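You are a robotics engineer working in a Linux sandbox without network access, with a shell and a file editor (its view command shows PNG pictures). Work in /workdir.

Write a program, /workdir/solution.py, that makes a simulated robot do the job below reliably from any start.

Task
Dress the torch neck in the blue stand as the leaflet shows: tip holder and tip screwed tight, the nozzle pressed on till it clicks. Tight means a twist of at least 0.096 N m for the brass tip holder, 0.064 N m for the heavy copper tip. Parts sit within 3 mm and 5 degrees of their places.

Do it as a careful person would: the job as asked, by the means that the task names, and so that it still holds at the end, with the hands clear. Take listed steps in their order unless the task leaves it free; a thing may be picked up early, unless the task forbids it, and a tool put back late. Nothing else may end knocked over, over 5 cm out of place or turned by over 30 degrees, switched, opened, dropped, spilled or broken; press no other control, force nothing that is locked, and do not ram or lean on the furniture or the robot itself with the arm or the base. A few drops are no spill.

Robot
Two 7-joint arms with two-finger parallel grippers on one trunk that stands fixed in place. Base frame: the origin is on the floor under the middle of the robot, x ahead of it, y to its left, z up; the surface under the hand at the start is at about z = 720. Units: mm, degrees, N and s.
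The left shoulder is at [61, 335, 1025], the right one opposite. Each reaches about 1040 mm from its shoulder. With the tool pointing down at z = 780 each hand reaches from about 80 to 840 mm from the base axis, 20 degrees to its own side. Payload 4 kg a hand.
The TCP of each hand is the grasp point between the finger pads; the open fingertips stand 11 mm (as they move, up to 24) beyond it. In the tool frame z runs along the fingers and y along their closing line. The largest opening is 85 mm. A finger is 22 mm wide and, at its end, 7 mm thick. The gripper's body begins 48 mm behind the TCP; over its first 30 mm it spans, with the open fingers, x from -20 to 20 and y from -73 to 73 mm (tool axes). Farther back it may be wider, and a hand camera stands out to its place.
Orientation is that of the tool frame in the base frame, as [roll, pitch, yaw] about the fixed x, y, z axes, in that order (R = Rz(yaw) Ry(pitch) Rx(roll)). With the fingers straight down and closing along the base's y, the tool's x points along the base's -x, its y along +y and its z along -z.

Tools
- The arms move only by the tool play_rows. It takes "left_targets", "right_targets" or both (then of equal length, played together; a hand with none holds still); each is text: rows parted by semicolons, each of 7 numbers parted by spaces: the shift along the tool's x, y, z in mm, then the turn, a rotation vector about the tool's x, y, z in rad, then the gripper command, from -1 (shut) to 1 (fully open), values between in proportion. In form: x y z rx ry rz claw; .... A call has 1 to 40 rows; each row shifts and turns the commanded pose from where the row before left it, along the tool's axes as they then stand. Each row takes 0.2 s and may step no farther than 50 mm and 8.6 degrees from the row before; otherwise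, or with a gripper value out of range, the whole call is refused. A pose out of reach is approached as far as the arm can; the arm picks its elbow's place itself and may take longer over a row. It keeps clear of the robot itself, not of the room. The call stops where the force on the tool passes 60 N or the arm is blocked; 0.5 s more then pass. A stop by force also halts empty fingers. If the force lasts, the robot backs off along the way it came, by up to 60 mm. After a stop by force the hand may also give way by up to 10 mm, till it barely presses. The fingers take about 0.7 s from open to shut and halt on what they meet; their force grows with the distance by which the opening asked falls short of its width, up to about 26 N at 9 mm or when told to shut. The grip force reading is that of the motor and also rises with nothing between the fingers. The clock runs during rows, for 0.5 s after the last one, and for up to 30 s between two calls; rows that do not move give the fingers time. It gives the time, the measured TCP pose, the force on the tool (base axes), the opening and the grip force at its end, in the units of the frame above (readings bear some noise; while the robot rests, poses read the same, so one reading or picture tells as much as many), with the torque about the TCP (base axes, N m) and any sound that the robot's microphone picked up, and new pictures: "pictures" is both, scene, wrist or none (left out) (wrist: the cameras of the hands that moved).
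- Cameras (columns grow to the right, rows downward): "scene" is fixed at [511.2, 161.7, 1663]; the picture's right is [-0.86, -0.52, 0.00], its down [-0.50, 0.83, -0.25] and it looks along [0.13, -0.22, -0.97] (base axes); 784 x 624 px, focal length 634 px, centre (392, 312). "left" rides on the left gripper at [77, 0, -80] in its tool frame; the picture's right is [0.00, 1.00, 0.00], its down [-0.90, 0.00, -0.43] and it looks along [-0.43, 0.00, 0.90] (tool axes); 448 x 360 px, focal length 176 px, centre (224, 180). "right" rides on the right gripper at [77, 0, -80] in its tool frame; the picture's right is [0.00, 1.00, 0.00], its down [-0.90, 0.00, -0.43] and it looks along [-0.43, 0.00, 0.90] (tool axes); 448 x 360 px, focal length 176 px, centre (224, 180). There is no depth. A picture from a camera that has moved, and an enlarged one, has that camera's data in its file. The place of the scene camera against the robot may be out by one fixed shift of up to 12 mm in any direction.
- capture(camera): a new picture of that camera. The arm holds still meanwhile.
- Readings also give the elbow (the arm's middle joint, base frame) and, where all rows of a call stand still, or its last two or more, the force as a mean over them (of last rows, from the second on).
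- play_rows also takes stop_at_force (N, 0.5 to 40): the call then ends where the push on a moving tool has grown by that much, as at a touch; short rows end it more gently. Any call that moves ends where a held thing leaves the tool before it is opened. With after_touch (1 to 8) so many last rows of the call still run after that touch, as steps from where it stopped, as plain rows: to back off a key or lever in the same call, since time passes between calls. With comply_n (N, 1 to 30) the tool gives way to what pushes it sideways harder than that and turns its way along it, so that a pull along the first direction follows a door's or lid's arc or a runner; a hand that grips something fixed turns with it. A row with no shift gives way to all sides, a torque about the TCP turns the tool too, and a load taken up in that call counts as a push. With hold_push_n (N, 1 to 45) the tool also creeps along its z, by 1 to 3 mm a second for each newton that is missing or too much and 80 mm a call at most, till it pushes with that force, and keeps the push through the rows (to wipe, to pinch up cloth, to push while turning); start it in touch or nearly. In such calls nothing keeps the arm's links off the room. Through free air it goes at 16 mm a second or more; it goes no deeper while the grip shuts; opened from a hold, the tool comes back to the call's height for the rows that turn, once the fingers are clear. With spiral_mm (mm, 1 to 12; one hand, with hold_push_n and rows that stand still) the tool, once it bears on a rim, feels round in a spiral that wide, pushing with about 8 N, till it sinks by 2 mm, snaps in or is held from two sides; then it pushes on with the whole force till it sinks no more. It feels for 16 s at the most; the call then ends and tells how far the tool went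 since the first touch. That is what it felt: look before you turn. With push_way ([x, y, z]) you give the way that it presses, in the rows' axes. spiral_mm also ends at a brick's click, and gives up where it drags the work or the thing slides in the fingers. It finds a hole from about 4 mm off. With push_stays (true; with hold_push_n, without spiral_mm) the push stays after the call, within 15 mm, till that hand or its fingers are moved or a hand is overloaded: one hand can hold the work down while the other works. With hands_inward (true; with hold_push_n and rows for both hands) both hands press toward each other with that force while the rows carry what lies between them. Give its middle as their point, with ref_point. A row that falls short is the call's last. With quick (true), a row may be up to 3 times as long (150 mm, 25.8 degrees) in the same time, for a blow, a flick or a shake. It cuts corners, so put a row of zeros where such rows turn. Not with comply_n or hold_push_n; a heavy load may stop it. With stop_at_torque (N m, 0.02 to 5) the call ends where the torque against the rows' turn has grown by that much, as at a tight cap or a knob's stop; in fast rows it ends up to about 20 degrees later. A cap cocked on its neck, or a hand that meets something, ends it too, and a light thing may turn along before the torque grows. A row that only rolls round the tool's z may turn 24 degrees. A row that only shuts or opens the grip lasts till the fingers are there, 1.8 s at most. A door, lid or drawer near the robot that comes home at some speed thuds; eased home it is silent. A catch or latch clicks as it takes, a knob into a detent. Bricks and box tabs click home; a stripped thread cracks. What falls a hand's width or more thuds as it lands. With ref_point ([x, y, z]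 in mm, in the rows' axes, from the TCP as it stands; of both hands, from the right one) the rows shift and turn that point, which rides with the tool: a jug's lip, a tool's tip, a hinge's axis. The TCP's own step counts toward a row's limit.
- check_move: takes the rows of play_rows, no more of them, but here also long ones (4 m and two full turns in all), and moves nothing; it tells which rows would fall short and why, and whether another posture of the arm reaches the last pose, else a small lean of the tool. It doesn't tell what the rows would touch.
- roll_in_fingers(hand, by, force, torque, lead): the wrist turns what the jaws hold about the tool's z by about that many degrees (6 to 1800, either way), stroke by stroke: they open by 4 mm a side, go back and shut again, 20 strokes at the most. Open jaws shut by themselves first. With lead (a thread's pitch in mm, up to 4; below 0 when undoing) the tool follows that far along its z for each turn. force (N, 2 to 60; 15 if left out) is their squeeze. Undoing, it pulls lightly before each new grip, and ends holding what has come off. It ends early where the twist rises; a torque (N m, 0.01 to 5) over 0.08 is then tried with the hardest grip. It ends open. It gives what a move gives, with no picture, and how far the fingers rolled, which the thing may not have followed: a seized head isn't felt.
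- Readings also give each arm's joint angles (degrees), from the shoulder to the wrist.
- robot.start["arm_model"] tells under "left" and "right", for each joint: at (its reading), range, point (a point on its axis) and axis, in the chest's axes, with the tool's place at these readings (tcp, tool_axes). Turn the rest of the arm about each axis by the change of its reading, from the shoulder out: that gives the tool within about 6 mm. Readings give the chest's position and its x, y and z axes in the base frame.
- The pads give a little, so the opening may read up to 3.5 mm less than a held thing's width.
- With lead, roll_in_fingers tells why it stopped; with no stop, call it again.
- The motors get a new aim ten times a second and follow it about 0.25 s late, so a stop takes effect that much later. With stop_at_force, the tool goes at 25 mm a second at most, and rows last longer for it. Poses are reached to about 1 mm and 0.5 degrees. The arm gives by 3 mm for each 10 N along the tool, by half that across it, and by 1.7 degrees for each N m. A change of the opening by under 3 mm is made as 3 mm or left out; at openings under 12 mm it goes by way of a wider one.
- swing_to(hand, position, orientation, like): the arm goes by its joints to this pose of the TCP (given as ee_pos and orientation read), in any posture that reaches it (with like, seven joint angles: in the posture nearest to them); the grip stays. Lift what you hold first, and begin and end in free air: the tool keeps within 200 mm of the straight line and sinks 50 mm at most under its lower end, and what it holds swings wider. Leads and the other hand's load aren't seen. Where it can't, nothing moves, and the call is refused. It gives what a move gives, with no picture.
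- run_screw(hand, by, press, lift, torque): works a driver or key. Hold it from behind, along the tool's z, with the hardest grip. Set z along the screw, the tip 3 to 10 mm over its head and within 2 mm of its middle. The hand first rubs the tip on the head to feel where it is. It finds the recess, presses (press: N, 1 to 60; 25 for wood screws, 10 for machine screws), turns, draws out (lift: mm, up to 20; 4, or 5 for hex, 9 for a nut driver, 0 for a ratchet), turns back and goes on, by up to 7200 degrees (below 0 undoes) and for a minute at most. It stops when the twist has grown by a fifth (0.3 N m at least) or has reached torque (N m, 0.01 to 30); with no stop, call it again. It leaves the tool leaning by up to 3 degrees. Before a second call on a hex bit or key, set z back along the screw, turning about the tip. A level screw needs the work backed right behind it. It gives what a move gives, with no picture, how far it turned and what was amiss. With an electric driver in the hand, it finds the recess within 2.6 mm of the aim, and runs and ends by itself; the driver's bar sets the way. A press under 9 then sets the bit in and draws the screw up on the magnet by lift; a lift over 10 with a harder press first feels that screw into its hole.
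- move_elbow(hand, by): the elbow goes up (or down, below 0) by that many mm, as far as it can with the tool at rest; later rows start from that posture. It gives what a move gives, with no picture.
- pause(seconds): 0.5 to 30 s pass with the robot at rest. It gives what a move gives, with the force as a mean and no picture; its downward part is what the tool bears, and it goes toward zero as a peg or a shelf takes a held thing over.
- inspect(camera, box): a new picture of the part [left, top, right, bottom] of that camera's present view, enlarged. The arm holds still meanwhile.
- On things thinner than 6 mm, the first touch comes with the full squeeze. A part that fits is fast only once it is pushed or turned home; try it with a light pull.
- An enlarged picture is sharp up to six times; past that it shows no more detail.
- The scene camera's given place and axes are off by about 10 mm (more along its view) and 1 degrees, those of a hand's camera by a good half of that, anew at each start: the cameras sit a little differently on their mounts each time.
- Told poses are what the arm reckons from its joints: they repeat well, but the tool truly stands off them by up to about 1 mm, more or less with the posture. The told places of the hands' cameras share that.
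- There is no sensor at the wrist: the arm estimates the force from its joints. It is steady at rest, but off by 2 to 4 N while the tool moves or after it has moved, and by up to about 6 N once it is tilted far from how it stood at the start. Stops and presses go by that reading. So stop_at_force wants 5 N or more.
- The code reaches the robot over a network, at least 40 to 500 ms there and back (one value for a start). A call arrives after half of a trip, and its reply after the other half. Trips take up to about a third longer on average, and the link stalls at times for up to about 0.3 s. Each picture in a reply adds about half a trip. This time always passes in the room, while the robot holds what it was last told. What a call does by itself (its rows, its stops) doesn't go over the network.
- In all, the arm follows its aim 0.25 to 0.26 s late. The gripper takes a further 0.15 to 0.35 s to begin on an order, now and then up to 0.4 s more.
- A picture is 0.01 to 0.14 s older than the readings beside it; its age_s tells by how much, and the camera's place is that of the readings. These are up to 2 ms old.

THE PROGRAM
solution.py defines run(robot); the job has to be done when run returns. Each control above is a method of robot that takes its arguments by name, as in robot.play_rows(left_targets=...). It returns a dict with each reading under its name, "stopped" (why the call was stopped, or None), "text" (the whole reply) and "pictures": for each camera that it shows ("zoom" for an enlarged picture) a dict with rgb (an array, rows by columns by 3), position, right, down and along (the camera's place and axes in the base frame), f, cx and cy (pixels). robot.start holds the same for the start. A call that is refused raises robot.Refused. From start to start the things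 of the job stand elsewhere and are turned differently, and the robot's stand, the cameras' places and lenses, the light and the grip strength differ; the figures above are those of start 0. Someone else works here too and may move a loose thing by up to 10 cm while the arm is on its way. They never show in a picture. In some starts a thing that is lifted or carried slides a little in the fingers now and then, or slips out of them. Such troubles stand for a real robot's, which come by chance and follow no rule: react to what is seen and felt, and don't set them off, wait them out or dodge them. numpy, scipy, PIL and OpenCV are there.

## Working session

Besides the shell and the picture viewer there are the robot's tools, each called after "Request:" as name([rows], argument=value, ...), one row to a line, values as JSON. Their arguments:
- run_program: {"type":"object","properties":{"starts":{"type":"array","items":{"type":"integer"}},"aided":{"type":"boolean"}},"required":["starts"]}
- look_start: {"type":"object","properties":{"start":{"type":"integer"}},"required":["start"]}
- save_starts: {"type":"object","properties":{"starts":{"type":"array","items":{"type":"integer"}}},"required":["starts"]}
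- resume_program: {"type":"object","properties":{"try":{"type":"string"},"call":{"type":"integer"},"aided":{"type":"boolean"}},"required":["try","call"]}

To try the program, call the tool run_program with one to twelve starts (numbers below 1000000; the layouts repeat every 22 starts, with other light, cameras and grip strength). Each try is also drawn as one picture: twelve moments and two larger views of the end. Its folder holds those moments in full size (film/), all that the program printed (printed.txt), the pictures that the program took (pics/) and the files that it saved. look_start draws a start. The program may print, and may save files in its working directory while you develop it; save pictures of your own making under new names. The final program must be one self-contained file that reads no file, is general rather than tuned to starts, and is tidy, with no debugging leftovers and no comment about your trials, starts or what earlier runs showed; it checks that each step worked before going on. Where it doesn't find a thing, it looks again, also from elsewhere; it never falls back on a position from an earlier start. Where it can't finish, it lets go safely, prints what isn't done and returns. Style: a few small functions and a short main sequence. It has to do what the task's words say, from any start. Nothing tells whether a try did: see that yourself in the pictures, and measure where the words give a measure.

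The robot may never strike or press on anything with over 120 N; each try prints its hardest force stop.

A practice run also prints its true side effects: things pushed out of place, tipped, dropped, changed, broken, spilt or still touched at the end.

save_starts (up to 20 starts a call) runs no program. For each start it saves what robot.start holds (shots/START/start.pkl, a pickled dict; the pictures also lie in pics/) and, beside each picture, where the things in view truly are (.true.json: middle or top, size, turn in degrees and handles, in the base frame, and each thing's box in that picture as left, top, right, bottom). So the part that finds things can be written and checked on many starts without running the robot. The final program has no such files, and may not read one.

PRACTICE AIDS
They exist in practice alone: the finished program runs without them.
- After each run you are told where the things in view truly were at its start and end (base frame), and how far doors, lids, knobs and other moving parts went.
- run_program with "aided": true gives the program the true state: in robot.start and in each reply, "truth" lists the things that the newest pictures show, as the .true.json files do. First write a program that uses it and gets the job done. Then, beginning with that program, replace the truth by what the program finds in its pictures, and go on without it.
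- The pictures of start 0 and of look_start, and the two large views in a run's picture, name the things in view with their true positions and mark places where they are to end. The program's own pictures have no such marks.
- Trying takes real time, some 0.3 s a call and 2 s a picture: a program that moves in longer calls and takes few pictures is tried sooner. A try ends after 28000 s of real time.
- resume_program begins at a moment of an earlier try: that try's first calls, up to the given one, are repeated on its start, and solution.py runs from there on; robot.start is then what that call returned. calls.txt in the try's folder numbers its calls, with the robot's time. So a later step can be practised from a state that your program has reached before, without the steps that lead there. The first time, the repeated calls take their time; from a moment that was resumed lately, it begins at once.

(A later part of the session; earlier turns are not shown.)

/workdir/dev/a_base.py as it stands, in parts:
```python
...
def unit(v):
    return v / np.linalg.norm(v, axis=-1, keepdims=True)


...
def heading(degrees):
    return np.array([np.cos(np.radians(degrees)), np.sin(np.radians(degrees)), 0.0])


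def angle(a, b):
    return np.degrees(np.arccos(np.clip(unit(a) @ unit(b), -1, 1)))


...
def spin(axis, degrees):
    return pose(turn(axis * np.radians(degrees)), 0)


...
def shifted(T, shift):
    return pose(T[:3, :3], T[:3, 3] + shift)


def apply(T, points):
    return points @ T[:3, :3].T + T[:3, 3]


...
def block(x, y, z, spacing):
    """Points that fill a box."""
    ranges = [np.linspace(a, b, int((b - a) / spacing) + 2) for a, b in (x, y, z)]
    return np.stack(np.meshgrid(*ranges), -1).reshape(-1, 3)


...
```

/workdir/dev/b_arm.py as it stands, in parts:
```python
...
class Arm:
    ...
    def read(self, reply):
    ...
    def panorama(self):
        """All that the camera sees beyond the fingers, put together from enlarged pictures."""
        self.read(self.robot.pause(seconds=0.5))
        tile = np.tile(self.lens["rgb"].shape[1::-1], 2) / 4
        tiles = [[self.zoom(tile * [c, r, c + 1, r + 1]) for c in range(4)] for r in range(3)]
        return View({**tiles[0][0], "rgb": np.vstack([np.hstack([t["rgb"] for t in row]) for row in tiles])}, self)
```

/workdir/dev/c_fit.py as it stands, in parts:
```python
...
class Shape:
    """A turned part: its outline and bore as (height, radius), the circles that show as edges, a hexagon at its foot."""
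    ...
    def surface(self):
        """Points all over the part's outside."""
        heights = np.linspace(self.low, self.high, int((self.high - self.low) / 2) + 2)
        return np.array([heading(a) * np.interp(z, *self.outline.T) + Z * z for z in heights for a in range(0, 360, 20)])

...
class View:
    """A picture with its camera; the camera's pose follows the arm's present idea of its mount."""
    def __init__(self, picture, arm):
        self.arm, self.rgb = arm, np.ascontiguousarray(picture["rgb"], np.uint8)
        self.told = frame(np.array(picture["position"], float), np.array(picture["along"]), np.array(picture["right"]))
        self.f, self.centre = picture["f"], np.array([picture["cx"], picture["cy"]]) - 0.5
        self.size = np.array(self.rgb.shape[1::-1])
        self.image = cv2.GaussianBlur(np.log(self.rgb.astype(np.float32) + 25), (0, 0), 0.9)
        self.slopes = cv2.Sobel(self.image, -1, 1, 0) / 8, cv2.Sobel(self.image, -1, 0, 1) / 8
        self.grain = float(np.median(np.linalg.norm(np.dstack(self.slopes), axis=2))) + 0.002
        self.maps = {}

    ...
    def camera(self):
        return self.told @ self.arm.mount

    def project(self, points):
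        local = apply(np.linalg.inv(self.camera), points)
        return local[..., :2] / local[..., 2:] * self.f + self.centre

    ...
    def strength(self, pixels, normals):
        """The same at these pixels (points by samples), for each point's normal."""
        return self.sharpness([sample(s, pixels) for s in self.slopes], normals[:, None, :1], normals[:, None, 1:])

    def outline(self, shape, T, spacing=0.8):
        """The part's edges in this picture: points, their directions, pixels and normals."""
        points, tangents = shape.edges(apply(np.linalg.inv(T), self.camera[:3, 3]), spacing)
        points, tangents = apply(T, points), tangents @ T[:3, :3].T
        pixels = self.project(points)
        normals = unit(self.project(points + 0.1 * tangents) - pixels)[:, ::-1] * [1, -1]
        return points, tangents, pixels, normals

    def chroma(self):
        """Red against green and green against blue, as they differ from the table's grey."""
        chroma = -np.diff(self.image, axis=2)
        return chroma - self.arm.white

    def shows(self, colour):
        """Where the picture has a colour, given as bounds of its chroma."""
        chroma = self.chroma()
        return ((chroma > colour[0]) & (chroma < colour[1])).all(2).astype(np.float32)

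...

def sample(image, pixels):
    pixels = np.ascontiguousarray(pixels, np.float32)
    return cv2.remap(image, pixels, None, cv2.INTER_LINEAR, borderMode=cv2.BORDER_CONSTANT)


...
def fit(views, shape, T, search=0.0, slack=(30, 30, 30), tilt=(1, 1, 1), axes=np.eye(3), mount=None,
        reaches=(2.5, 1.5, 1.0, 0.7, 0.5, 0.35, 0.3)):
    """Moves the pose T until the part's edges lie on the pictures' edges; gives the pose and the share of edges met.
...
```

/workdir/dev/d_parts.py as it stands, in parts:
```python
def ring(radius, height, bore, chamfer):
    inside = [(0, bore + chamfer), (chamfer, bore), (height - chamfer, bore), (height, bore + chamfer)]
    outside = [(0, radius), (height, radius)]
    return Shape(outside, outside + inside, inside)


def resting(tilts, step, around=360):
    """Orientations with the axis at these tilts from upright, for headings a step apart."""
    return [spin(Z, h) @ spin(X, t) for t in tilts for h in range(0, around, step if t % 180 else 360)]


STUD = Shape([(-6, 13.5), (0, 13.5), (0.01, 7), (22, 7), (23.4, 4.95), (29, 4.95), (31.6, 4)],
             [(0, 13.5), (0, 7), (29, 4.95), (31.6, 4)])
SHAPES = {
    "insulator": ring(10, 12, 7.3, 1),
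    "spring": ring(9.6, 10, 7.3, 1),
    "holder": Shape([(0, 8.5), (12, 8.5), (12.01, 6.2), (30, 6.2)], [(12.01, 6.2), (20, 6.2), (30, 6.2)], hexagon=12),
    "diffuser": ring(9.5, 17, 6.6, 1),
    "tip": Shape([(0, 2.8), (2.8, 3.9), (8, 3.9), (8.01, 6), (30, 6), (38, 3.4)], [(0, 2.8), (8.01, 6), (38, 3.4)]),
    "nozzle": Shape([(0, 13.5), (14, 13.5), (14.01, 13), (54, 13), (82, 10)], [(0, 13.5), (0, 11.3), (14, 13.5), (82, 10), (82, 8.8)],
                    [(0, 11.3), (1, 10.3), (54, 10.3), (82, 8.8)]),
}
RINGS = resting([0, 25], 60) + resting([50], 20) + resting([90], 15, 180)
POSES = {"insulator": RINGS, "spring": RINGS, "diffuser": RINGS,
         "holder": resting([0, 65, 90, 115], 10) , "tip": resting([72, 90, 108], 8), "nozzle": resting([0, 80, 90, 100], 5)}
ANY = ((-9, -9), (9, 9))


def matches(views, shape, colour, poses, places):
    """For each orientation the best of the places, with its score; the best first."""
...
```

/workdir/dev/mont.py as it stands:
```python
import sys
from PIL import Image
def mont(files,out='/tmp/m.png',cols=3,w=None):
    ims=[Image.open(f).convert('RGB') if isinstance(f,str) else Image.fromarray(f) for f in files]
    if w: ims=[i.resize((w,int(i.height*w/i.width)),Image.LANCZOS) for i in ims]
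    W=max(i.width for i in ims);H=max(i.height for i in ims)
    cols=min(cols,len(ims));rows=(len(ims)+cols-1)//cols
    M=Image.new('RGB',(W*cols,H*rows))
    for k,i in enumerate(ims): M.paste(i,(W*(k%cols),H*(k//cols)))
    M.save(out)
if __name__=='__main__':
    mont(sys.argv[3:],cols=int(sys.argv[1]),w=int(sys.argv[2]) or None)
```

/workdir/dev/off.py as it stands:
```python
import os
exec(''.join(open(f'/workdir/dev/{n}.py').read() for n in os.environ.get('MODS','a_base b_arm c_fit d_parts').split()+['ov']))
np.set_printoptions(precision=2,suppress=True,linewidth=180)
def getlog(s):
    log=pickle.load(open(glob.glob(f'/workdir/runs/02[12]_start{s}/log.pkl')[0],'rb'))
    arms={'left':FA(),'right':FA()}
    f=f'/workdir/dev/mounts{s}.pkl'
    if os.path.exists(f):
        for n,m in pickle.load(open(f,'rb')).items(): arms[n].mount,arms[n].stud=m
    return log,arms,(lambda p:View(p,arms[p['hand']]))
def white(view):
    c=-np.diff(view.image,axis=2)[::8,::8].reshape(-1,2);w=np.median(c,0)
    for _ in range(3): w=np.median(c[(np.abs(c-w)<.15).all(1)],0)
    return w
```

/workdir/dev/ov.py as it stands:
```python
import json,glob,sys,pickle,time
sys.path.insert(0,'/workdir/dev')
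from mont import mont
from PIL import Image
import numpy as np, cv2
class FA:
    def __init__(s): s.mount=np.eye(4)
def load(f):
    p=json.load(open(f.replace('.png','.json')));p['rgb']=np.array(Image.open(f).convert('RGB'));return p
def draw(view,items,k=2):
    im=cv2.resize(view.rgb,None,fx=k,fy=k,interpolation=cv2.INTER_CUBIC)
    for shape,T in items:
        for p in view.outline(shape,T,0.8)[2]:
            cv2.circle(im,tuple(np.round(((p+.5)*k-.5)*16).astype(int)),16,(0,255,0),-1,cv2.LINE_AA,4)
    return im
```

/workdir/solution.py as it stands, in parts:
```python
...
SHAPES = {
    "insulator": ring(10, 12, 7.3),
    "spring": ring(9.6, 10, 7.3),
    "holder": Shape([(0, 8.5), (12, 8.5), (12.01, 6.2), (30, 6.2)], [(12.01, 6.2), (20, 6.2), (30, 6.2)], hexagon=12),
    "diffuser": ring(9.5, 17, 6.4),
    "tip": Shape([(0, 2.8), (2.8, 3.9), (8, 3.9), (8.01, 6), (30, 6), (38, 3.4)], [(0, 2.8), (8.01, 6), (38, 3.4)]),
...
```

View /tmp/m.png

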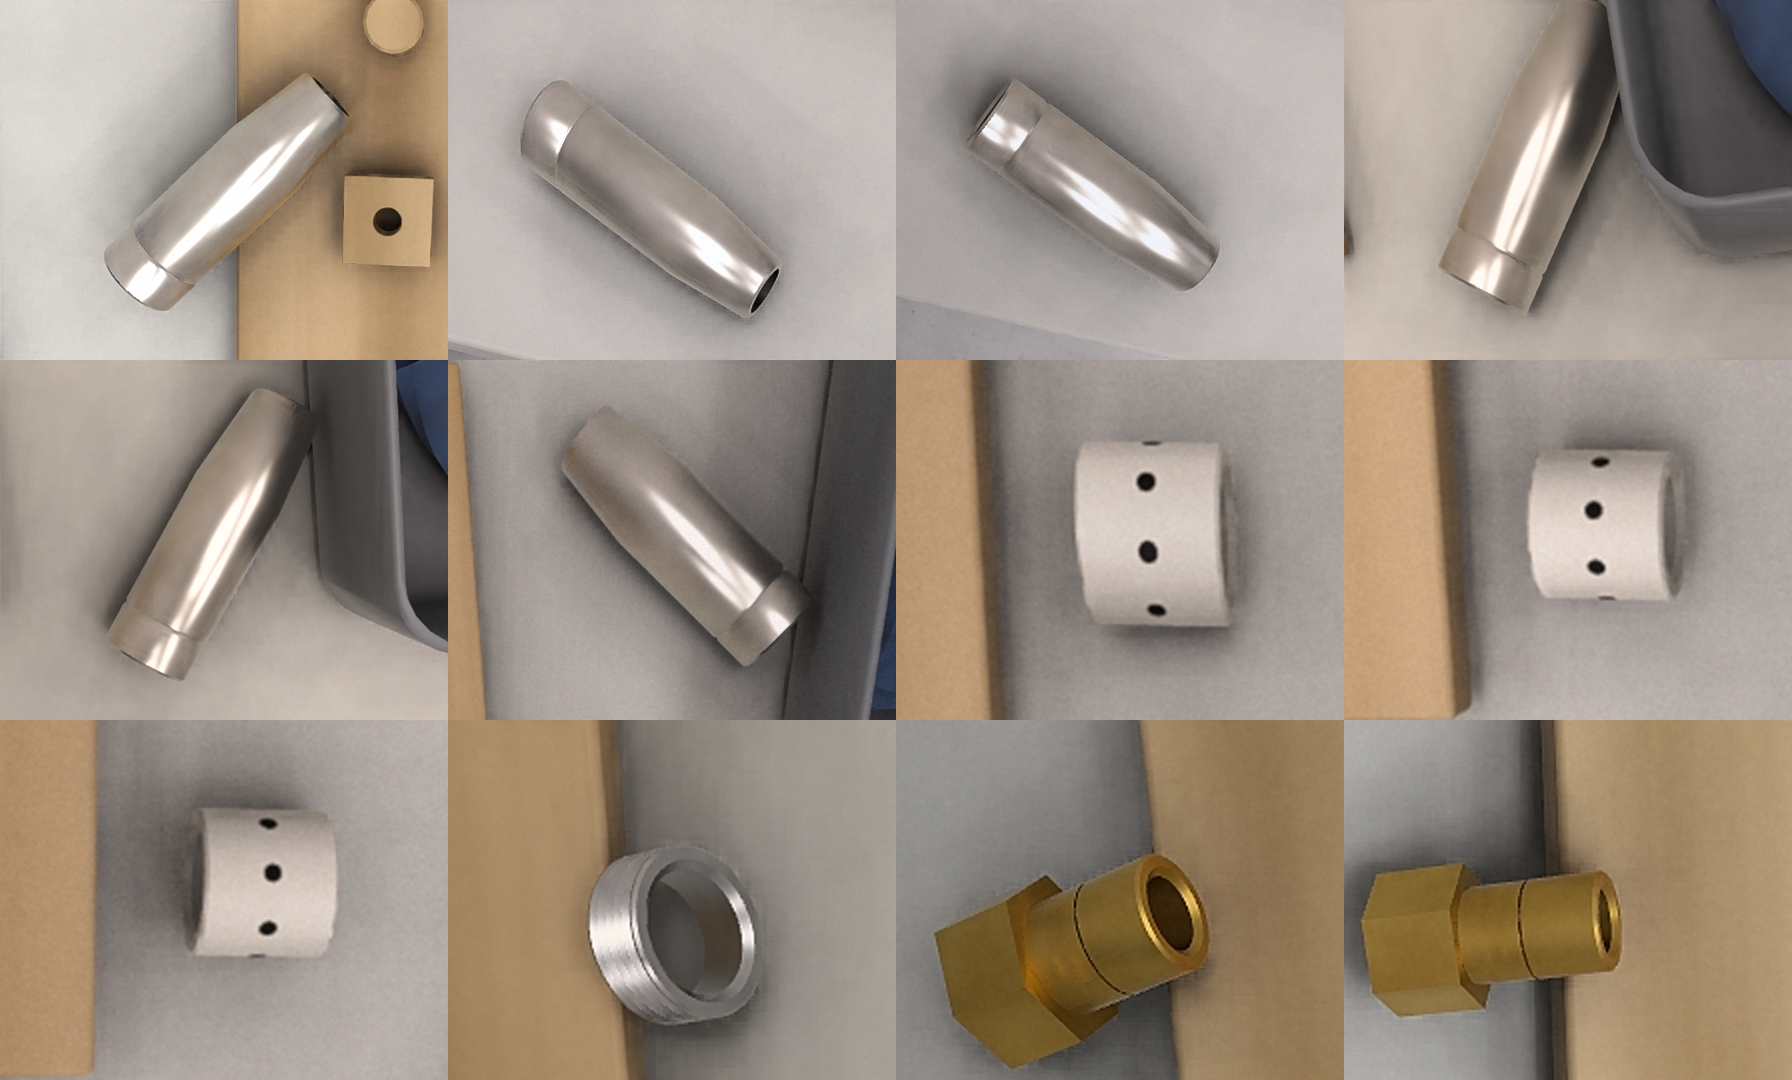

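```bash
cd /workdir; cat > /tmp/rz.py <<'E'
exec(open('/workdir/dev/off.py').read())
P=pickle.load(open('/workdir/dev/poses.pkl','rb'))
SH={'nozzle':Shape([(0,13.3),(12.6,13.3),(12.61,13.5),(54.6,13.5),(83.6,10.2)],[(0,13.3),(12.6,13.5),(83.6,10.2)]),'tip':SHAPES['tip'],'holder':SHAPES['holder'],'diffuser':ring(9.6,16,6.6,.6),'spring':ring(9.6,9.6,7.4,1)}
def peaks(m,zs,rs,k=7):
    mx=ndimage.maximum_filter(m,5);i=np.argwhere((m==mx)&(m>.25));i=sorted(i,key=lambda a:-m[tuple(a)])[:k]
    return ' '.join(f'({zs[a]:.1f},{rs[b]:.1f}:{m[a,b]:.2f})' for a,b in i)
for n,sh in SH.items():
    data=[]
    for s in range(12):
        if n=='nozzle' and s in (1,2,5,8,9,11): continue
        log,arms,V=getlog(s);vs=[V(o[0]) for o in log['close'][n][0]]
        data.append((vs,fit(vs,sh,P[s][n])[0]))
    t=np.linspace(0,2*np.pi,60,endpoint=False);c=np.c_[np.cos(t),np.sin(t),0*t];tan=np.c_[-np.sin(t),np.cos(t),0*t]
    for end,sg in ((sh.low,-1),(sh.high,1)):
        zs=end+np.arange(-2,2.01,.15);rs=np.arange(1,14.5,.15);acc=0;cnt=0
        for vs,T in data:
            for v in vs:
                eye=apply(np.linalg.inv(T),v.camera[:3,3])-Z*end
                if sg*eye[2]/np.linalg.norm(eye)<.15: continue
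                pts=apply(T,(c[:,None,None]*rs[None,None,:,None]+Z*zs[None,:,None,None]).reshape(60,-1,3))
                p0=apply(T,c*5+Z*end);nr=unit(v.project(p0+.1*tan@T[:3,:3].T)-v.project(p0))[:,::-1]*[1,-1]
                acc=acc+v.strength(v.project(pts),nr).mean(0).reshape(len(zs),len(rs));cnt+=1
        if cnt: print(n,end,cnt,peaks(acc/cnt,zs,rs))
    if n in('nozzle','tip'):
        zs=np.arange(1,sh.high,4 if n=='nozzle' else 2);rs=np.arange(1,15,.05);acc=0
        for vs,T in data:
            for v in vs:
                eye=apply(np.linalg.inv(T),v.camera[:3,3]);
                for sg in(1,-1):
                    o=heading(np.degrees(np.arctan2(eye[1],eye[0]))+sg*88)
                    pts=apply(T,o*rs[None,:,None]+Z*zs[:,None,None]);nr=unit(v.project(pts[:,100]+T[:3,2])-v.project(pts[:,100]))[:,::-1]*[1,-1]
                    acc=acc+v.strength(v.project(pts),nr)
        near=np.abs(rs[None]-np.interp(zs,*sh.outline.T)[:,None])<1.2
        print(' '.join(f'{z:.0f}:{r:.2f}' for z,r in zip(zs,rs[(acc*near).argmax(1)])))
E
python3 /tmp/rz.py
```

```text
nozzle 0.0 4 (0.2,9.7:0.76) (1.9,2.2:0.54) (1.9,1.0:0.52) (-0.4,11.3:0.50) (-2.0,1.0:0.43) (1.3,4.9:0.39) (1.1,5.5:0.39)
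nozzle 83.6 3 (83.5,7.6:0.91) (82.0,1.0:0.74) (82.0,1.9:0.73) (84.9,1.4:0.70) (85.5,4.6:0.44) (84.4,11.3:0.38) (84.4,10.4:0.37)
1:13.40 5:13.45 9:13.40 13:13.25 17:13.50 21:13.35 25:13.30 29:13.40 33:13.40 37:13.55 41:13.45 45:13.45 49:13.45 53:13.40 57:13.25 61:12.85 65:12.50 69:11.95 73:11.55 77:11.15 81:10.65
tip 0.0 10 (-0.1,2.6:0.52) (-0.7,1.0:0.47) (0.7,1.0:0.32) (-1.3,2.5:0.30)
tip 38.0 8 (37.9,3.2:0.53) (39.0,1.0:0.42) (37.9,1.0:0.40) (37.4,1.0:0.36) (39.6,2.3:0.34) (38.7,4.7:0.32)
1:2.95 3:3.55 5:3.50 7:3.30 9:5.80 11:5.85 13:5.70 15:5.85 17:5.70 19:5.85 21:5.75 23:5.70 25:5.75 27:5.65 29:5.70 31:5.40 33:4.85 35:4.25 37:3.65
holder 0.0 17 (-0.1,4.6:0.81) (-1.3,1.0:0.56) (1.3,1.0:0.55) (1.6,1.6:0.55) (-0.1,8.8:0.55) (-0.7,6.4:0.50)
holder 30.0 9 (29.5,3.8:0.65) (30.1,4.9:0.61) (29.9,6.1:0.61) (31.0,1.7:0.48) (30.5,2.6:0.48) (28.9,1.0:0.47) (30.7,3.4:0.45)
diffuser 0.0 2 (1.4,1.0:0.63) (0.4,5.9:0.61) (0.4,4.6:0.59) (-0.5,7.9:0.54) (0.8,2.5:0.53) (-0.5,9.1:0.51) (-0.7,1.1:0.50)
diffuser 16.0 45 (15.5,6.7:0.87) (15.9,9.5:0.78) (17.7,7.3:0.69)
spring 9.6 48 (9.8,8.2:0.73) (7.9,7.6:0.66) (9.7,9.5:0.64) (7.6,8.9:0.53) (7.6,12.2:0.28)
```

```bash
cd /workdir; python3 - <<'E'
s=open('dev/d_parts.py').read()
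a=s.index('SHAPES = {');b=s.index('ANY =')
s=s[:a]+'''SHAPES = {
    "insulator": ring(10.05, 11.8, 7.2, 1.1),
    "spring": ring(9.55, 9.8, 7.3, 0.9),
    "holder": Shape([(0, 8.5), (12, 8.5), (12.01, 6.2), (30, 6.2)],
                    [(0, 4.6), (12.01, 6.2), (20, 6.2), (30, 6.1), (29.5, 3.9)], [(0, 4.6), (29.4, 3.9), (30, 4.9)], 12),
    "diffuser": ring(9.6, 16, 6.7, 0.5),
    "tip": Shape([(0, 2.6), (3, 3.6), (8, 3.6), (8.01, 5.85), (30, 5.85), (38, 3.2)], [(0, 2.6), (8.01, 5.85), (38, 3.2)]),
    "nozzle": Shape([(0, 13.45), (55, 13.45), (83.7, 10.2)], [(0, 13.45), (0, 9.8), (12.6, 13.45), (83.7, 10.2), (83.7, 7.7)],
                    [(0, 9.8), (55, 9.8), (83.7, 7.7)]),
}
RINGS = resting([0, 25], 60) + resting([50], 20) + resting([90], 15, 180)
POSES = {"insulator": RINGS, "spring": RINGS, "diffuser": RINGS,
         "holder": resting([0, 65, 96, 118], 10) , "tip": resting([72, 90, 108], 8), "nozzle": resting([0, 80, 90, 100], 5)}
'''+s[b:]+'''

def best_fit(views, shape, guesses):
    """The best fit from these poses, and then from small changes to it."""
    best = max((fit(views, shape, T) for T in guesses), key=lambda found: found[1])
    middle = apply(best[0], shape.middle)
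    for change in [spin(axis, by) for axis in (X, Y) for by in (-7, 7)] + [spin(Z, by) for by in (-20, 20)]:
        for rise in (-2, 2):
            T = best[0] @ change
            best = max(best, fit(views, shape, shifted(T, middle + rise * Z - apply(T, shape.middle))), key=lambda found: found[1])
    return best
'''
open('dev/d_parts.py','w').write(s)
E
cat > /tmp/p.py <<'E'
exec(open('/workdir/dev/off.py').read())
from multiprocessing import Pool
def job(s):
    log,arms,V=getlog(s);res={};lines={}
    for p in log['survey']: arms[p['hand']].white=white(V(p))
    for n,(out,t,c) in log['close'].items():
        t0=time.time()
        narrow=[V(o[0]) for o in out];wide=[V(o[1]) for o in out]
        places=np.r_[c[:2],0]+[3,-2,0]+block((-8,8),(-8,8),(724,748),1.6)
        def go(n):
            f=matches(wide,SHAPES[n],ANY,POSES[n],places)
            return best_fit(narrow,SHAPES[n],[T for _,T in f[:8]])
        T,q=go(n);res[n]=T
        other=[go(m)[1] for m in ('spring','diffuser') if m!=n] if n in('spring','diffuser','insulator') else []
        ch=[];lum=[]
        for v in wide:
            pts=SHAPES[n].surface()*[.8,.8,1];pts=pts[(pts[:,2]>1)&(pts[:,2]<SHAPES[n].high-1)] if n not in('insulator','spring','diffuser') or abs(T[2,2])<.9 else pts[pts[:,2]==pts[:,2].max()]*[1.1,1.1,1]
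            px=v.project(apply(T,pts))[:,None];ch.append(sample(v.chroma(),px)[:,0]);lum.append(sample(v.image,px)[:,0].mean(1))
        ch=np.vstack(ch)
        lines[n]=(f"{s:2} q {q:.2f} {np.array(other)} err {(apply(T,SHAPES[n].middle)-t['centre']).round(1)} tilt {angle(T[:3,2],Z):.0f}/{t['tilt']} {time.time()-t0:.1f}s u {np.percentile(ch[:,0],[10,50,90])} v {np.percentile(ch[:,1],[10,50,90])}")
    return res,lines
if __name__=='__main__':
    r=Pool(2).map(job,range(12))
    for n in SHAPES: print(n);print('\n'.join(x[1][n] for x in r))
    pickle.dump([x[0] for x in r],open('/workdir/dev/poses.pkl','wb'))
E
OMP_NUM_THREADS=1 python3 /tmp/p.py
```

```text
insulator
 0 q 0.85 [0.56 0.51] err [ 0.3 -0.3 -0.2] tilt 0/0 4.2s u [0.52 0.65 0.68] v [0.02 0.04 0.06]
 1 q 0.92 [0.69 0.58] err [0.9 0.1 0.8] tilt 1/0 4.1s u [0.54 0.66 0.7 ] v [0.04 0.07 0.09]
 2 q 0.91 [0.63 0.51] err [ 0.6 -1.4  1. ] tilt 0/0 4.2s u [0.55 0.63 0.68] v [0.04 0.07 0.09]
 3 q 0.95 [0.64 0.51] err [ 0.6  0.  -0.5] tilt 0/0 4.4s u [0.53 0.63 0.67] v [0.01 0.04 0.05]
 4 q 0.93 [0.57 0.52] err [ 0.7 -0.8 -0.3] tilt 0/0 4.4s u [0.51 0.63 0.67] v [0.02 0.04 0.05]
 5 q 0.93 [0.59 0.55] err [ 0.2 -0.1 -0.1] tilt 0/180 4.1s u [0.56 0.62 0.66] v [0.03 0.05 0.06]
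 6 q 0.94 [0.65 0.55] err [-0.2  1.   1.3] tilt 0/180 4.2s u [0.53 0.64 0.67] v [0.02 0.04 0.06]
 7 q 0.89 [0.61 0.54] err [-1.   0.2 -0.1] tilt 0/0 4.0s u [0.54 0.64 0.67] v [0.03 0.04 0.06]
 8 q 0.94 [0.69 0.58] err [ 0.4  0.2 -0.4] tilt 0/0 4.1s u [0.55 0.65 0.68] v [0.03 0.06 0.09]
 9 q 0.94 [0.72 0.57] err [-0.2 -0.5 -0.2] tilt 0/0 4.2s u [0.57 0.66 0.69] v [0.03 0.05 0.06]
10 q 0.92 [0.58 0.5 ] err [ 0.8  1.3 -0.2] tilt 0/0 4.3s u [0.51 0.63 0.67] v [0.03 0.07 0.1 ]
11 q 0.87 [0.55 0.51] err [ 0.5  0.7 -0.3] tilt 0/0 3.9s u [0.51 0.61 0.67] v [0.02 0.04 0.05]
spring
 0 q 0.66 [0.5] err [-0.6 -0.  -0.9] tilt 2/0 2.7s u [-0.02 -0.    0.01] v [-0.03 -0.02 -0.02]
 1 q 0.88 [0.62] err [ 1.1 -0.1  0.3] tilt 1/0 2.8s u [-0.01  0.    0.01] v [-0.03 -0.02 -0.01]
 2 q 0.77 [0.54] err [ 0.1 -1.4 -0.2] tilt 0/0 2.7s u [-0.02  0.01  0.02] v [-0.03 -0.01 -0.  ]
 3 q 0.80 [0.54] err [ 0.4  0.3 -1.3] tilt 1/0 2.9s u [-0.05 -0.    0.01] v [-0.07 -0.03 -0.02]
 4 q 0.79 [0.48] err [ 0.8 -0.7 -0.6] tilt 0/0 3.0s u [-0.02 -0.    0.  ] v [-0.03 -0.03 -0.02]
 5 q 0.77 [0.51] err [ 0.3 -0.2 -0.4] tilt 0/0 2.9s u [-0.02 -0.    0.  ] v [-0.03 -0.03 -0.02]
 6 q 0.85 [0.59] err [-0.9  1.3  0.8] tilt 0/0 3.0s u [-0.02 -0.    0.01] v [-0.03 -0.03 -0.02]
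 7 q 0.82 [0.57] err [-0.4 -0.  -0.7] tilt 1/180 3.0s u [-0.03 -0.    0.01] v [-0.04 -0.03 -0.02]
 8 q 0.75 [0.5] err [ 0.6  0.4 -0.4] tilt 53/53 2.9s u [-0.    0.    0.04] v [-0.03 -0.01  0.03]
 9 q 0.85 [0.6] err [-0.   0.2 -1. ] tilt 0/0 2.7s u [-0.01 -0.    0.01] v [-0.03 -0.02 -0.02]
10 q 0.64 [0.47] err [ 1.4  1.  -0.8] tilt 53/53 3.0s u [-0.01  0.    0.04] v [-0.03 -0.01  0.03]
11 q 0.67 [0.47] err [ 0.2  0.4 -0.6] tilt 0/0 2.7s u [-0.03 -0.    0.  ] v [-0.03 -0.03 -0.02]
holder
 0 q 0.75 [] err [-0.5 -0.1 -0.2] tilt 96/96 2.4s u [0.17 0.2  0.26] v [0.55 0.59 0.65]
 1 q 0.85 [] err [ 0.2 -0.4  1. ] tilt 97/96 2.7s u [0.15 0.19 0.21] v [0.52 0.58 0.62]
 2 q 0.76 [] err [ 0.1 -1.3  0.4] tilt 96/96 2.4s u [0.13 0.2  0.23] v [0.51 0.58 0.62]
 3 q 0.88 [] err [ 0.7  0.7 -0.5] tilt 96/96 2.6s u [0.16 0.2  0.25] v [0.53 0.58 0.62]
 4 q 0.85 [] err [ 0.9 -1.  -0.1] tilt 96/96 2.9s u [0.08 0.18 0.2 ] v [0.46 0.56 0.61]
 5 q 0.82 [] err [ 0.3 -0.6  0. ] tilt 96/96 2.6s u [0.14 0.18 0.2 ] v [0.48 0.56 0.6 ]
 6 q 0.87 [] err [-0.8  1.3  1.4] tilt 96/96 2.9s u [0.14 0.19 0.2 ] v [0.49 0.56 0.61]
 7 q 0.87 [] err [-0.8 -0.4 -0.3] tilt 96/96 2.7s u [0.13 0.19 0.24] v [0.5  0.59 0.64]
 8 q 0.78 [] err [ 0.1  0.2 -0.2] tilt 96/96 2.6s u [0.12 0.19 0.25] v [0.48 0.57 0.63]
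 9 q 0.85 [] err [ 0.2  0.3 -0.1] tilt 63/63 2.6s u [0.18 0.2  0.25] v [0.5  0.57 0.63]
10 q 0.78 [] err [0.9 1.5 0.3] tilt 96/96 2.7s u [0.14 0.18 0.2 ] v [0.47 0.57 0.61]
11 q 0.72 [] err [ 0.7  0.6 -0.3] tilt 96/96 2.5s u [0.08 0.18 0.2 ] v [0.39 0.56 0.61]
diffuser
 0 q 0.64 [0.49] err [ 0.4 -2.  -0.6] tilt 1/0 2.6s u [-0.02 -0.01  0.01] v [-0.02  0.01  0.01]
 1 q 0.72 [0.46] err [ 0.   0.3 -0.1] tilt 0/0 2.9s u [-0.    0.    0.01] v [0.   0.01 0.01]
 2 q 0.68 [0.48] err [-0.5 -1.   0.4] tilt 0/0 2.6s u [0.01 0.01 0.02] v [0.02 0.02 0.03]
 3 q 0.69 [0.51] err [ 0.   0.1 -0.1] tilt 0/0 2.7s u [-0.01  0.01  0.01] v [0.01 0.01 0.02]
 4 q 0.49 [0.39] err [0.9 0.  0.6] tilt 91/90 3.0s u [0.01 0.02 0.02] v [0.01 0.02 0.03]
 5 q 0.75 [0.55] err [-0.5 -0.4 -0.7] tilt 0/0 3.0s u [0.01 0.02 0.02] v [0.02 0.02 0.02]
 6 q 0.79 [0.5] err [ 0.2 -0.  -0.6] tilt 0/0 3.1s u [0.01 0.02 0.02] v [0.01 0.02 0.03]
 7 q 0.69 [0.47] err [ 0.2 -0.  -0.6] tilt 0/0 3.0s u [0.01 0.01 0.01] v [0.01 0.02 0.02]
 8 q 0.73 [0.5] err [-0.4 -0.3 -0.5] tilt 0/0 2.9s u [0.01 0.02 0.02] v [0.01 0.02 0.02]
 9 q 0.67 [0.41] err [ 0.6 -0.5  0. ] tilt 0/0 3.0s u [0.01 0.02 0.02] v [0.02 0.02 0.02]
10 q 0.71 [0.51] err [ 0.2  0.2 -1. ] tilt 0/0 3.1s u [0.01 0.01 0.01] v [0.01 0.01 0.02]
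11 q 0.68 [0.46] err [ 0.3 -0.2  0.2] tilt 1/0 2.8s u [0.01 0.02 0.02] v [0.01 0.02 0.03]
tip
 0 q 0.81 [] err [ 0.3 -1.8 -1. ] tilt 89/90 1.7s u [0.35 0.43 0.5 ] v [0.27 0.34 0.38]
 1 q 0.78 [] err [ 0.3  1.1 -0.5] tilt 89/90 1.7s u [0.19 0.45 0.52] v [0.19 0.36 0.42]
 2 q 0.85 [] err [-0.7 -0.8 -0.5] tilt 89/90 1.7s u [0.38 0.43 0.51] v [0.28 0.34 0.37]
 3 q 0.82 [] err [ 0.2  0.2 -0.3] tilt 90/90 1.6s u [0.35 0.44 0.51] v [0.27 0.34 0.39]
 4 q 0.78 [] err [ 1.1 -0.2 -0.4] tilt 89/90 1.8s u [0.4  0.44 0.53] v [0.32 0.35 0.41]
 5 q 0.87 [] err [-0.1 -0.5 -1. ] tilt 89/90 1.7s u [0.37 0.42 0.48] v [0.26 0.33 0.37]
 6 q 0.90 [] err [ 0.3 -0.5 -1.4] tilt 89/90 1.7s u [0.37 0.43 0.55] v [0.28 0.34 0.4 ]
 7 q 0.82 [] err [ 0.4  0.8 -0.7] tilt 90/90 1.7s u [0.39 0.44 0.53] v [0.3  0.35 0.41]
 8 q 0.92 [] err [-0.2 -0.4 -0.5] tilt 90/90 1.7s u [0.37 0.43 0.51] v [0.28 0.34 0.38]
 9 q 0.79 [] err [ 0.3 -0.2 -0.6] tilt 91/90 1.7s u [0.34 0.43 0.52] v [0.28 0.34 0.39]
10 q 0.82 [] err [ 0.1  0.3 -1.2] tilt 90/90 1.7s u [0.37 0.43 0.48] v [0.26 0.33 0.36]
11 q 0.79 [] err [ 0.1 -0.2 -0.4] tilt 90/90 1.6s u [0.3  0.41 0.48] v [0.24 0.32 0.37]
nozzle
 0 q 0.68 [] err [ 1.  -1.7 -1. ] tilt 90/90 2.8s u [-0.01  0.03  0.09] v [-0.01  0.03  0.1 ]
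 1 q 0.65 [] err [ 0.6  0.  -1. ] tilt 104/103 3.2s u [-0.    0.02  0.06] v [-0.01  0.02  0.06]
 2 q 0.64 [] err [-0.3 -0.7 -1.3] tilt 90/90 3.1s u [0.01 0.03 0.05] v [0.   0.03 0.06]
 3 q 0.71 [] err [-0.1  0.5 -0.4] tilt 90/90 2.9s u [-0.03  0.03  0.09] v [-0.01  0.03  0.09]
 4 q 0.48 [] err [ 1.  -0.4 -0.8] tilt 90/90 2.8s u [0.   0.03 0.06] v [0.   0.03 0.07]
 5 q 0.63 [] err [-0.1 -0.4 -1.1] tilt 89/90 2.8s u [0.01 0.03 0.07] v [0.01 0.03 0.07]
 6 q 0.72 [] err [ 0.2 -0.2 -2.6] tilt 90/90 2.8s u [0.01 0.03 0.07] v [0.01 0.03 0.07]
 7 q 0.68 [] err [-0.3  0.4 -1.1] tilt 90/90 2.7s u [-0.    0.03  0.04] v [-0.    0.03  0.05]
 8 q 0.71 [] err [ 0.1 -0.1 -1.7] tilt 82/82 3.0s u [0.02 0.03 0.05] v [0.01 0.03 0.05]
 9 q 0.52 [] err [ 0.7 -0.2 -1.3] tilt 89/89 2.9s u [0.   0.03 0.08] v [-0.    0.03  0.08]
10 q 0.59 [] err [ 0.5 -0.1 -1.6] tilt 90/90 3.1s u [-0.01  0.03  0.05] v [-0.01  0.02  0.06]
11 q 0.49 [] err [-0.  -0.2 -1.3] tilt 90/90 3.1s u [-0.02  0.02  0.07] v [-0.05  0.02  0.08]
```

```bash
cd /workdir; python3 - <<'E'
s=open('dev/c_fit.py').read()
s=s.replace('''        self.arm, self.rgb = arm, np.ascontiguousarray(picture["rgb"], np.uint8)
''','''        self.arm, self.rgb = arm, np.ascontiguousarray(picture["rgb"], np.float32)
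''').replace("np.log(self.rgb.astype(np.float32) + 25)","np.log(self.rgb + 25)")
s=s.replace('''def sample(image''','''def joined(tiles):
    """Pictures side by side, each as bright as its neighbour where they meet."""
    whole = np.float32(tiles[0])
    for tile in tiles[1:]:
        whole = np.hstack([whole, tile * np.median((whole[:, -1] + 1) / (tile[:, 0] + 1.0))])
    return whole * np.mean(tiles) / whole.mean()


def sample(image''')
open('dev/c_fit.py','w').write(s)
s=open('dev/b_arm.py').read()
s=s.replace('''        return View({**tiles[0][0], "rgb": np.vstack([np.hstack([t["rgb"] for t in row]) for row in tiles])}, self)
''','''        rows = [joined([tile["rgb"] for tile in row]).swapaxes(0, 1) for row in tiles]
        return View({**tiles[0][0], "rgb": joined(rows).swapaxes(0, 1)}, self)
''')
open('dev/b_arm.py','w').write(s)
s=open('dev/ov.py').read()
s=s.replace("cv2.resize(view.rgb,None","cv2.resize(np.clip(view.rgb,0,255).astype(np.uint8),None")
open('dev/ov.py','w').write(s)
E
cat >> dev/off.py <<'E'
def pano(p):
    p=dict(p);rows=[joined([p['rgb'][360*r:360*r+360,448*c:448*c+448] for c in range(4)]).swapaxes(0,1) for r in range(3)]
    p['rgb']=joined(rows).swapaxes(0,1);return p
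E
cat >> dev/d_parts.py <<'E'


GREY = (-0.1, -0.1), (0.1, 0.1)
COLOURS = {"insulator": ((0.35, -0.1), (1, 0.17)), "holder": ((0.03, 0.4), (0.34, 0.8)), "tip": ((0.3, 0.2), (0.7, 0.55)),
           "spring": GREY, "diffuser": GREY, "nozzle": GREY}


def candidates(view, shape, colour, poses, height):
    """The places on the table where a panorama shows something like this part, each with its score."""
    found, square = [], block((-40, 40), (-40, 40), (0, 0), 1.2)[::2]
    for x in range(520, 900, 80):
        for y in view.camera[1, 3] + np.arange(-320, 321, 80):
            places = square + [x, y, height]
            if sample(view.shows(colour), view.project(places)[None]).sum() > 5:
                found += matches([view], shape, colour, poses, places)
    distinct = []
    for score, T in sorted(found, key=lambda item: -item[0])[:3000]:
        place = apply(T, shape.middle)
        if all(np.linalg.norm(place - other) > 20 for _, other in distinct):
            distinct.append((score, place))
    return distinct[:6]
E
cat > /tmp/p.py <<'E'
exec(open('/workdir/dev/off.py').read())
from multiprocessing import Pool
def job(s):
    log,arms,V=getlog(s);lines={}
    pv={p['hand']:V(pano(p)) for p in log['survey']}
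    for h,v in pv.items(): arms[h].white=white(v)
    if s==8: mont([np.clip(v.rgb,0,255).astype(np.uint8) for v in pv.values()],cols=2,w=900)
    tr={n:np.array(x[2]) for n,x in log['close'].items()}
    t=log['truth']['blue torch neck stand'];tr['stud']=np.array([*t['centre'][:2],810])+heading(t['yaw'])*30
    for n in list(SHAPES)+['stud']:
        t0=time.time()
        if n=='stud':
            v=pv['left' if s%2 else 'right'];c=candidates(v,STUD,ANY,[np.eye(4)],810)
        else:
            v=pv['left' if n in('insulator','spring','holder') else 'right']
            c=candidates(v,SHAPES[n],COLOURS[n],POSES[n],731)
        def name(p):
            m=min(tr,key=lambda k:np.linalg.norm((tr[k]-p)[:2]));d=np.linalg.norm((tr[m]-p)[:2])
            return (f'*{d:.0f}' if m==n else m[:4]) if d<20 else f'{p[0]:.0f},{p[1]:.0f}'
        lines[n]=f"{s:2} {time.time()-t0:.0f}s "+' '.join(f'{sc:.2f}[{name(p)}]' for sc,p in c[:4])
    return lines
if __name__=='__main__':
    r=Pool(2).map(job,range(12))
    for n in r[0]: print(n);print('\n'.join(x[n] for x in r))
E
time OMP_NUM_THREADS=1 python3 /tmp/p.py
```

```text
insulator
 0 4s 0.77[*2]
 1 4s 0.85[*2]
 2 4s 0.70[*4]
 3 4s 0.86[*1]
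 4 4s 0.76[*2]
 5 4s 0.82[*4]
 6 4s 0.75[*0]
 7 4s 0.73[*2]
 8 5s 0.85[*2]
 9 5s 0.83[*1]
10 4s 0.79[*3]
11 5s 0.83[*1]
spring
 0 6s 0.79[*1] 0.71[insu] 0.70[873,-89] 0.69[880,-63]
 1 5s 0.88[*3] 0.80[496,309] 0.76[480,88] 0.75[481,323]
 2 7s 0.75[*2] 0.67[diff] 0.67[488,384] 0.66[485,91]
 3 6s 0.82[*2] 0.81[860,235] 0.81[diff] 0.78[insu]
 4 6s 0.73[*1] 0.72[833,228] 0.69[insu] 0.68[854,231]
 5 6s 0.80[*2] 0.74[496,373] 0.74[tip] 0.73[486,94]
 6 7s 0.80[diff] 0.74[874,6] 0.74[*1] 0.70[nozz]
 7 6s 0.75[875,-143] 0.70[*0] 0.66[481,423] 0.66[insu]
 8 7s 0.89[653,-94] 0.84[*1] 0.77[635,-157] 0.74[tip]
 9 7s 0.88[*2] 0.74[diff] 0.74[insu] 0.74[843,-94]
10 7s 0.79[859,-114] 0.71[*2] 0.68[480,373] 0.67[880,-13]
11 7s 0.88[*2] 0.77[insu] 0.75[714,-132] 0.70[480,30]
holder
 0 6s 0.64[*2] 0.57[640,-132] 0.32[876,236] 0.30[875,458]
 1 4s 0.65[*0]
 2 5s 0.59[*2] 0.53[725,6]
 3 5s 0.74[*2] 0.68[632,-10] 0.37[880,387] 0.33[862,497]
 4 6s 0.61[*1] 0.58[636,-78] 0.34[878,562] 0.26[879,349]
 5 5s 0.64[770,125] 0.64[*3] 0.25[*18]
 6 6s 0.62[*1] 0.60[639,20] 0.31[873,448] 0.25[879,476]
 7 6s 0.57[*5] 0.56[716,-107] 0.33[873,503] 0.30[731,-122]
 8 6s 0.70[*2] 0.65[755,-23] 0.38[874,559] 0.30[878,336]
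 9 6s 0.74[*2] 0.68[654,-65] 0.34[873,554] 0.30[879,337]
10 6s 0.62[*3] 0.31[875,250] 0.29[876,460] 0.27[861,477]
11 6s 0.69[*3] 0.35[879,239] 0.34[863,455] 0.30[863,480]
diffuser
 0 7s 0.85[*4] 0.77[859,-301] 0.72[insu] 0.70[854,-218]
 1 6s 0.78[*1] 0.72[501,32] 0.71[654,-94] 0.71[635,-105]
 2 6s 0.74[*4] 0.67[724,119] 0.66[498,112] 0.65[484,-96]
 3 6s 0.87[*1] 0.73[614,-160] 0.73[608,69] 0.72[629,99]
 4 6s 0.70[*1] 0.66[482,-412] 0.66[640,35] 0.64[872,-51]
 5 6s 0.76[*3] 0.71[497,103] 0.68[482,-382] 0.67[nozz]
 6 7s 0.82[*8] 0.70[639,120] 0.65[863,164] 0.63[480,-40]
 7 6s 0.79[*1] 0.74[534,-200] 0.71[stud] 0.68[716,1]
 8 7s 0.80[*1] 0.66[753,95] 0.66[629,-162] 0.63[498,-366]
 9 7s 0.68[*1] 0.64[stud] 0.64[654,46] 0.60[861,-15]
10 7s 0.87[*3] 0.78[spri] 0.75[647,-110] 0.68[566,-414]
11 7s 0.84[*8] 0.74[684,-412] 0.66[hold] 0.65[482,-371]
tip
 0 5s 0.84[*3] 0.36[500,-351] 0.31[503,-323] 0.24[hold]
 1 4s 0.67[*3] 0.33[*17] 0.33[insu] 0.23[776,-320]
 2 4s 0.79[*2] 0.34[577,-133] 0.30[*20]
 3 4s 0.84[*1] 0.33[782,-205] 0.29[790,-249] 0.17[770,-240]
 4 4s 0.69[*1] 0.32[561,-154] 0.30[562,-182]
 5 4s 0.78[*4] 0.34[*20] 0.26[638,-17] 0.25[681,-42]
 6 4s 0.75[*3] 0.31[*19] 0.30[779,-53] 0.21[880,52]
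 7 4s 0.76[*2] 0.37[*19] 0.32[693,-333] 0.27[736,-355]
 8 5s 0.76[*3] 0.30[*20] 0.29[747,-134] 0.27[712,-151]
 9 5s 0.69[*1] 0.29[616,-249] 0.27[628,-227] 0.26[586,-236]
10 4s 0.81[*2] 0.32[761,-226] 0.24[*18]
11 5s 0.76[*1] 0.30[554,-220] 0.23[*19]
nozzle
 0 18s 0.62[842,-280] 0.58[501,-517] 0.56[*1] 0.54[866,-187]
 1 18s 0.66[*6] 0.54[506,66] 0.53[589,-484] 0.53[487,39]
 2 17s 0.65[*1] 0.52[506,150] 0.51[879,-41] 0.51[480,-133]
 3 18s 0.68[*7] 0.59[499,-341] 0.56[485,-418] 0.55[572,83]
 4 17s 0.62[*2] 0.51[504,-412] 0.49[869,-18] 0.48[868,5]
 5 18s 0.60[*1] 0.55[505,147] 0.54[768,154] 0.51[505,-137]
 6 18s 0.61[*0] 0.53[492,-416] 0.53[500,-280] 0.50[851,47]
 7 19s 0.75[*1] 0.56[501,-453] 0.51[501,-488] 0.51[821,-453]
 8 19s 0.62[*2] 0.56[500,-397] 0.50[823,-398] 0.49[498,-495]
 9 21s 0.52[503,-398] 0.50[866,-75] 0.50[*5] 0.47[492,-420]
10 19s 0.76[*1] 0.59[500,-514] 0.52[870,-138] 0.49[515,-455]
11 21s 0.66[*4] 0.55[500,-513] 0.49[634,-411] 0.46[823,-518]
stud
 0 4s 0.60[*1] 0.54[480,50] 0.50[608,-434] 0.49[682,-433]
 1 4s 0.68[*0] 0.61[insu] 0.56[510,298] 0.52[530,386]
 2 4s 0.69[*1] 0.56[488,131] 0.55[629,-538] 0.48[527,52]
 3 4s 0.68[*1] 0.57[spri] 0.54[497,366] 0.54[hold]
 4 4s 0.59[*3] 0.51[681,-339] 0.49[480,79] 0.47[501,-364]
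 5 5s 0.70[*0] 0.51[513,375] 0.51[spri] 0.45[528,422]
 6 4s 0.58[*8] 0.56[597,-547] 0.55[481,116] 0.48[706,-254]
 7 5s 0.68[*1] 0.55[549,-124] 0.49[490,306] 0.49[488,410]
 8 4s 0.62[*1] 0.59[480,77] 0.50[651,-212] 0.50[682,-339]
 9 4s 0.68[*3] 0.58[570,223] 0.52[490,441] 0.49[693,277]
10 4s 0.68[*1] 0.54[480,45] 0.53[607,-427] 0.48[656,-430]
11 4s 0.59[insu] 0.56[spri] 0.55[491,299] 0.52[490,417]
real	5m3.213s
user	9m53.459s
sys	0m4.348s
```

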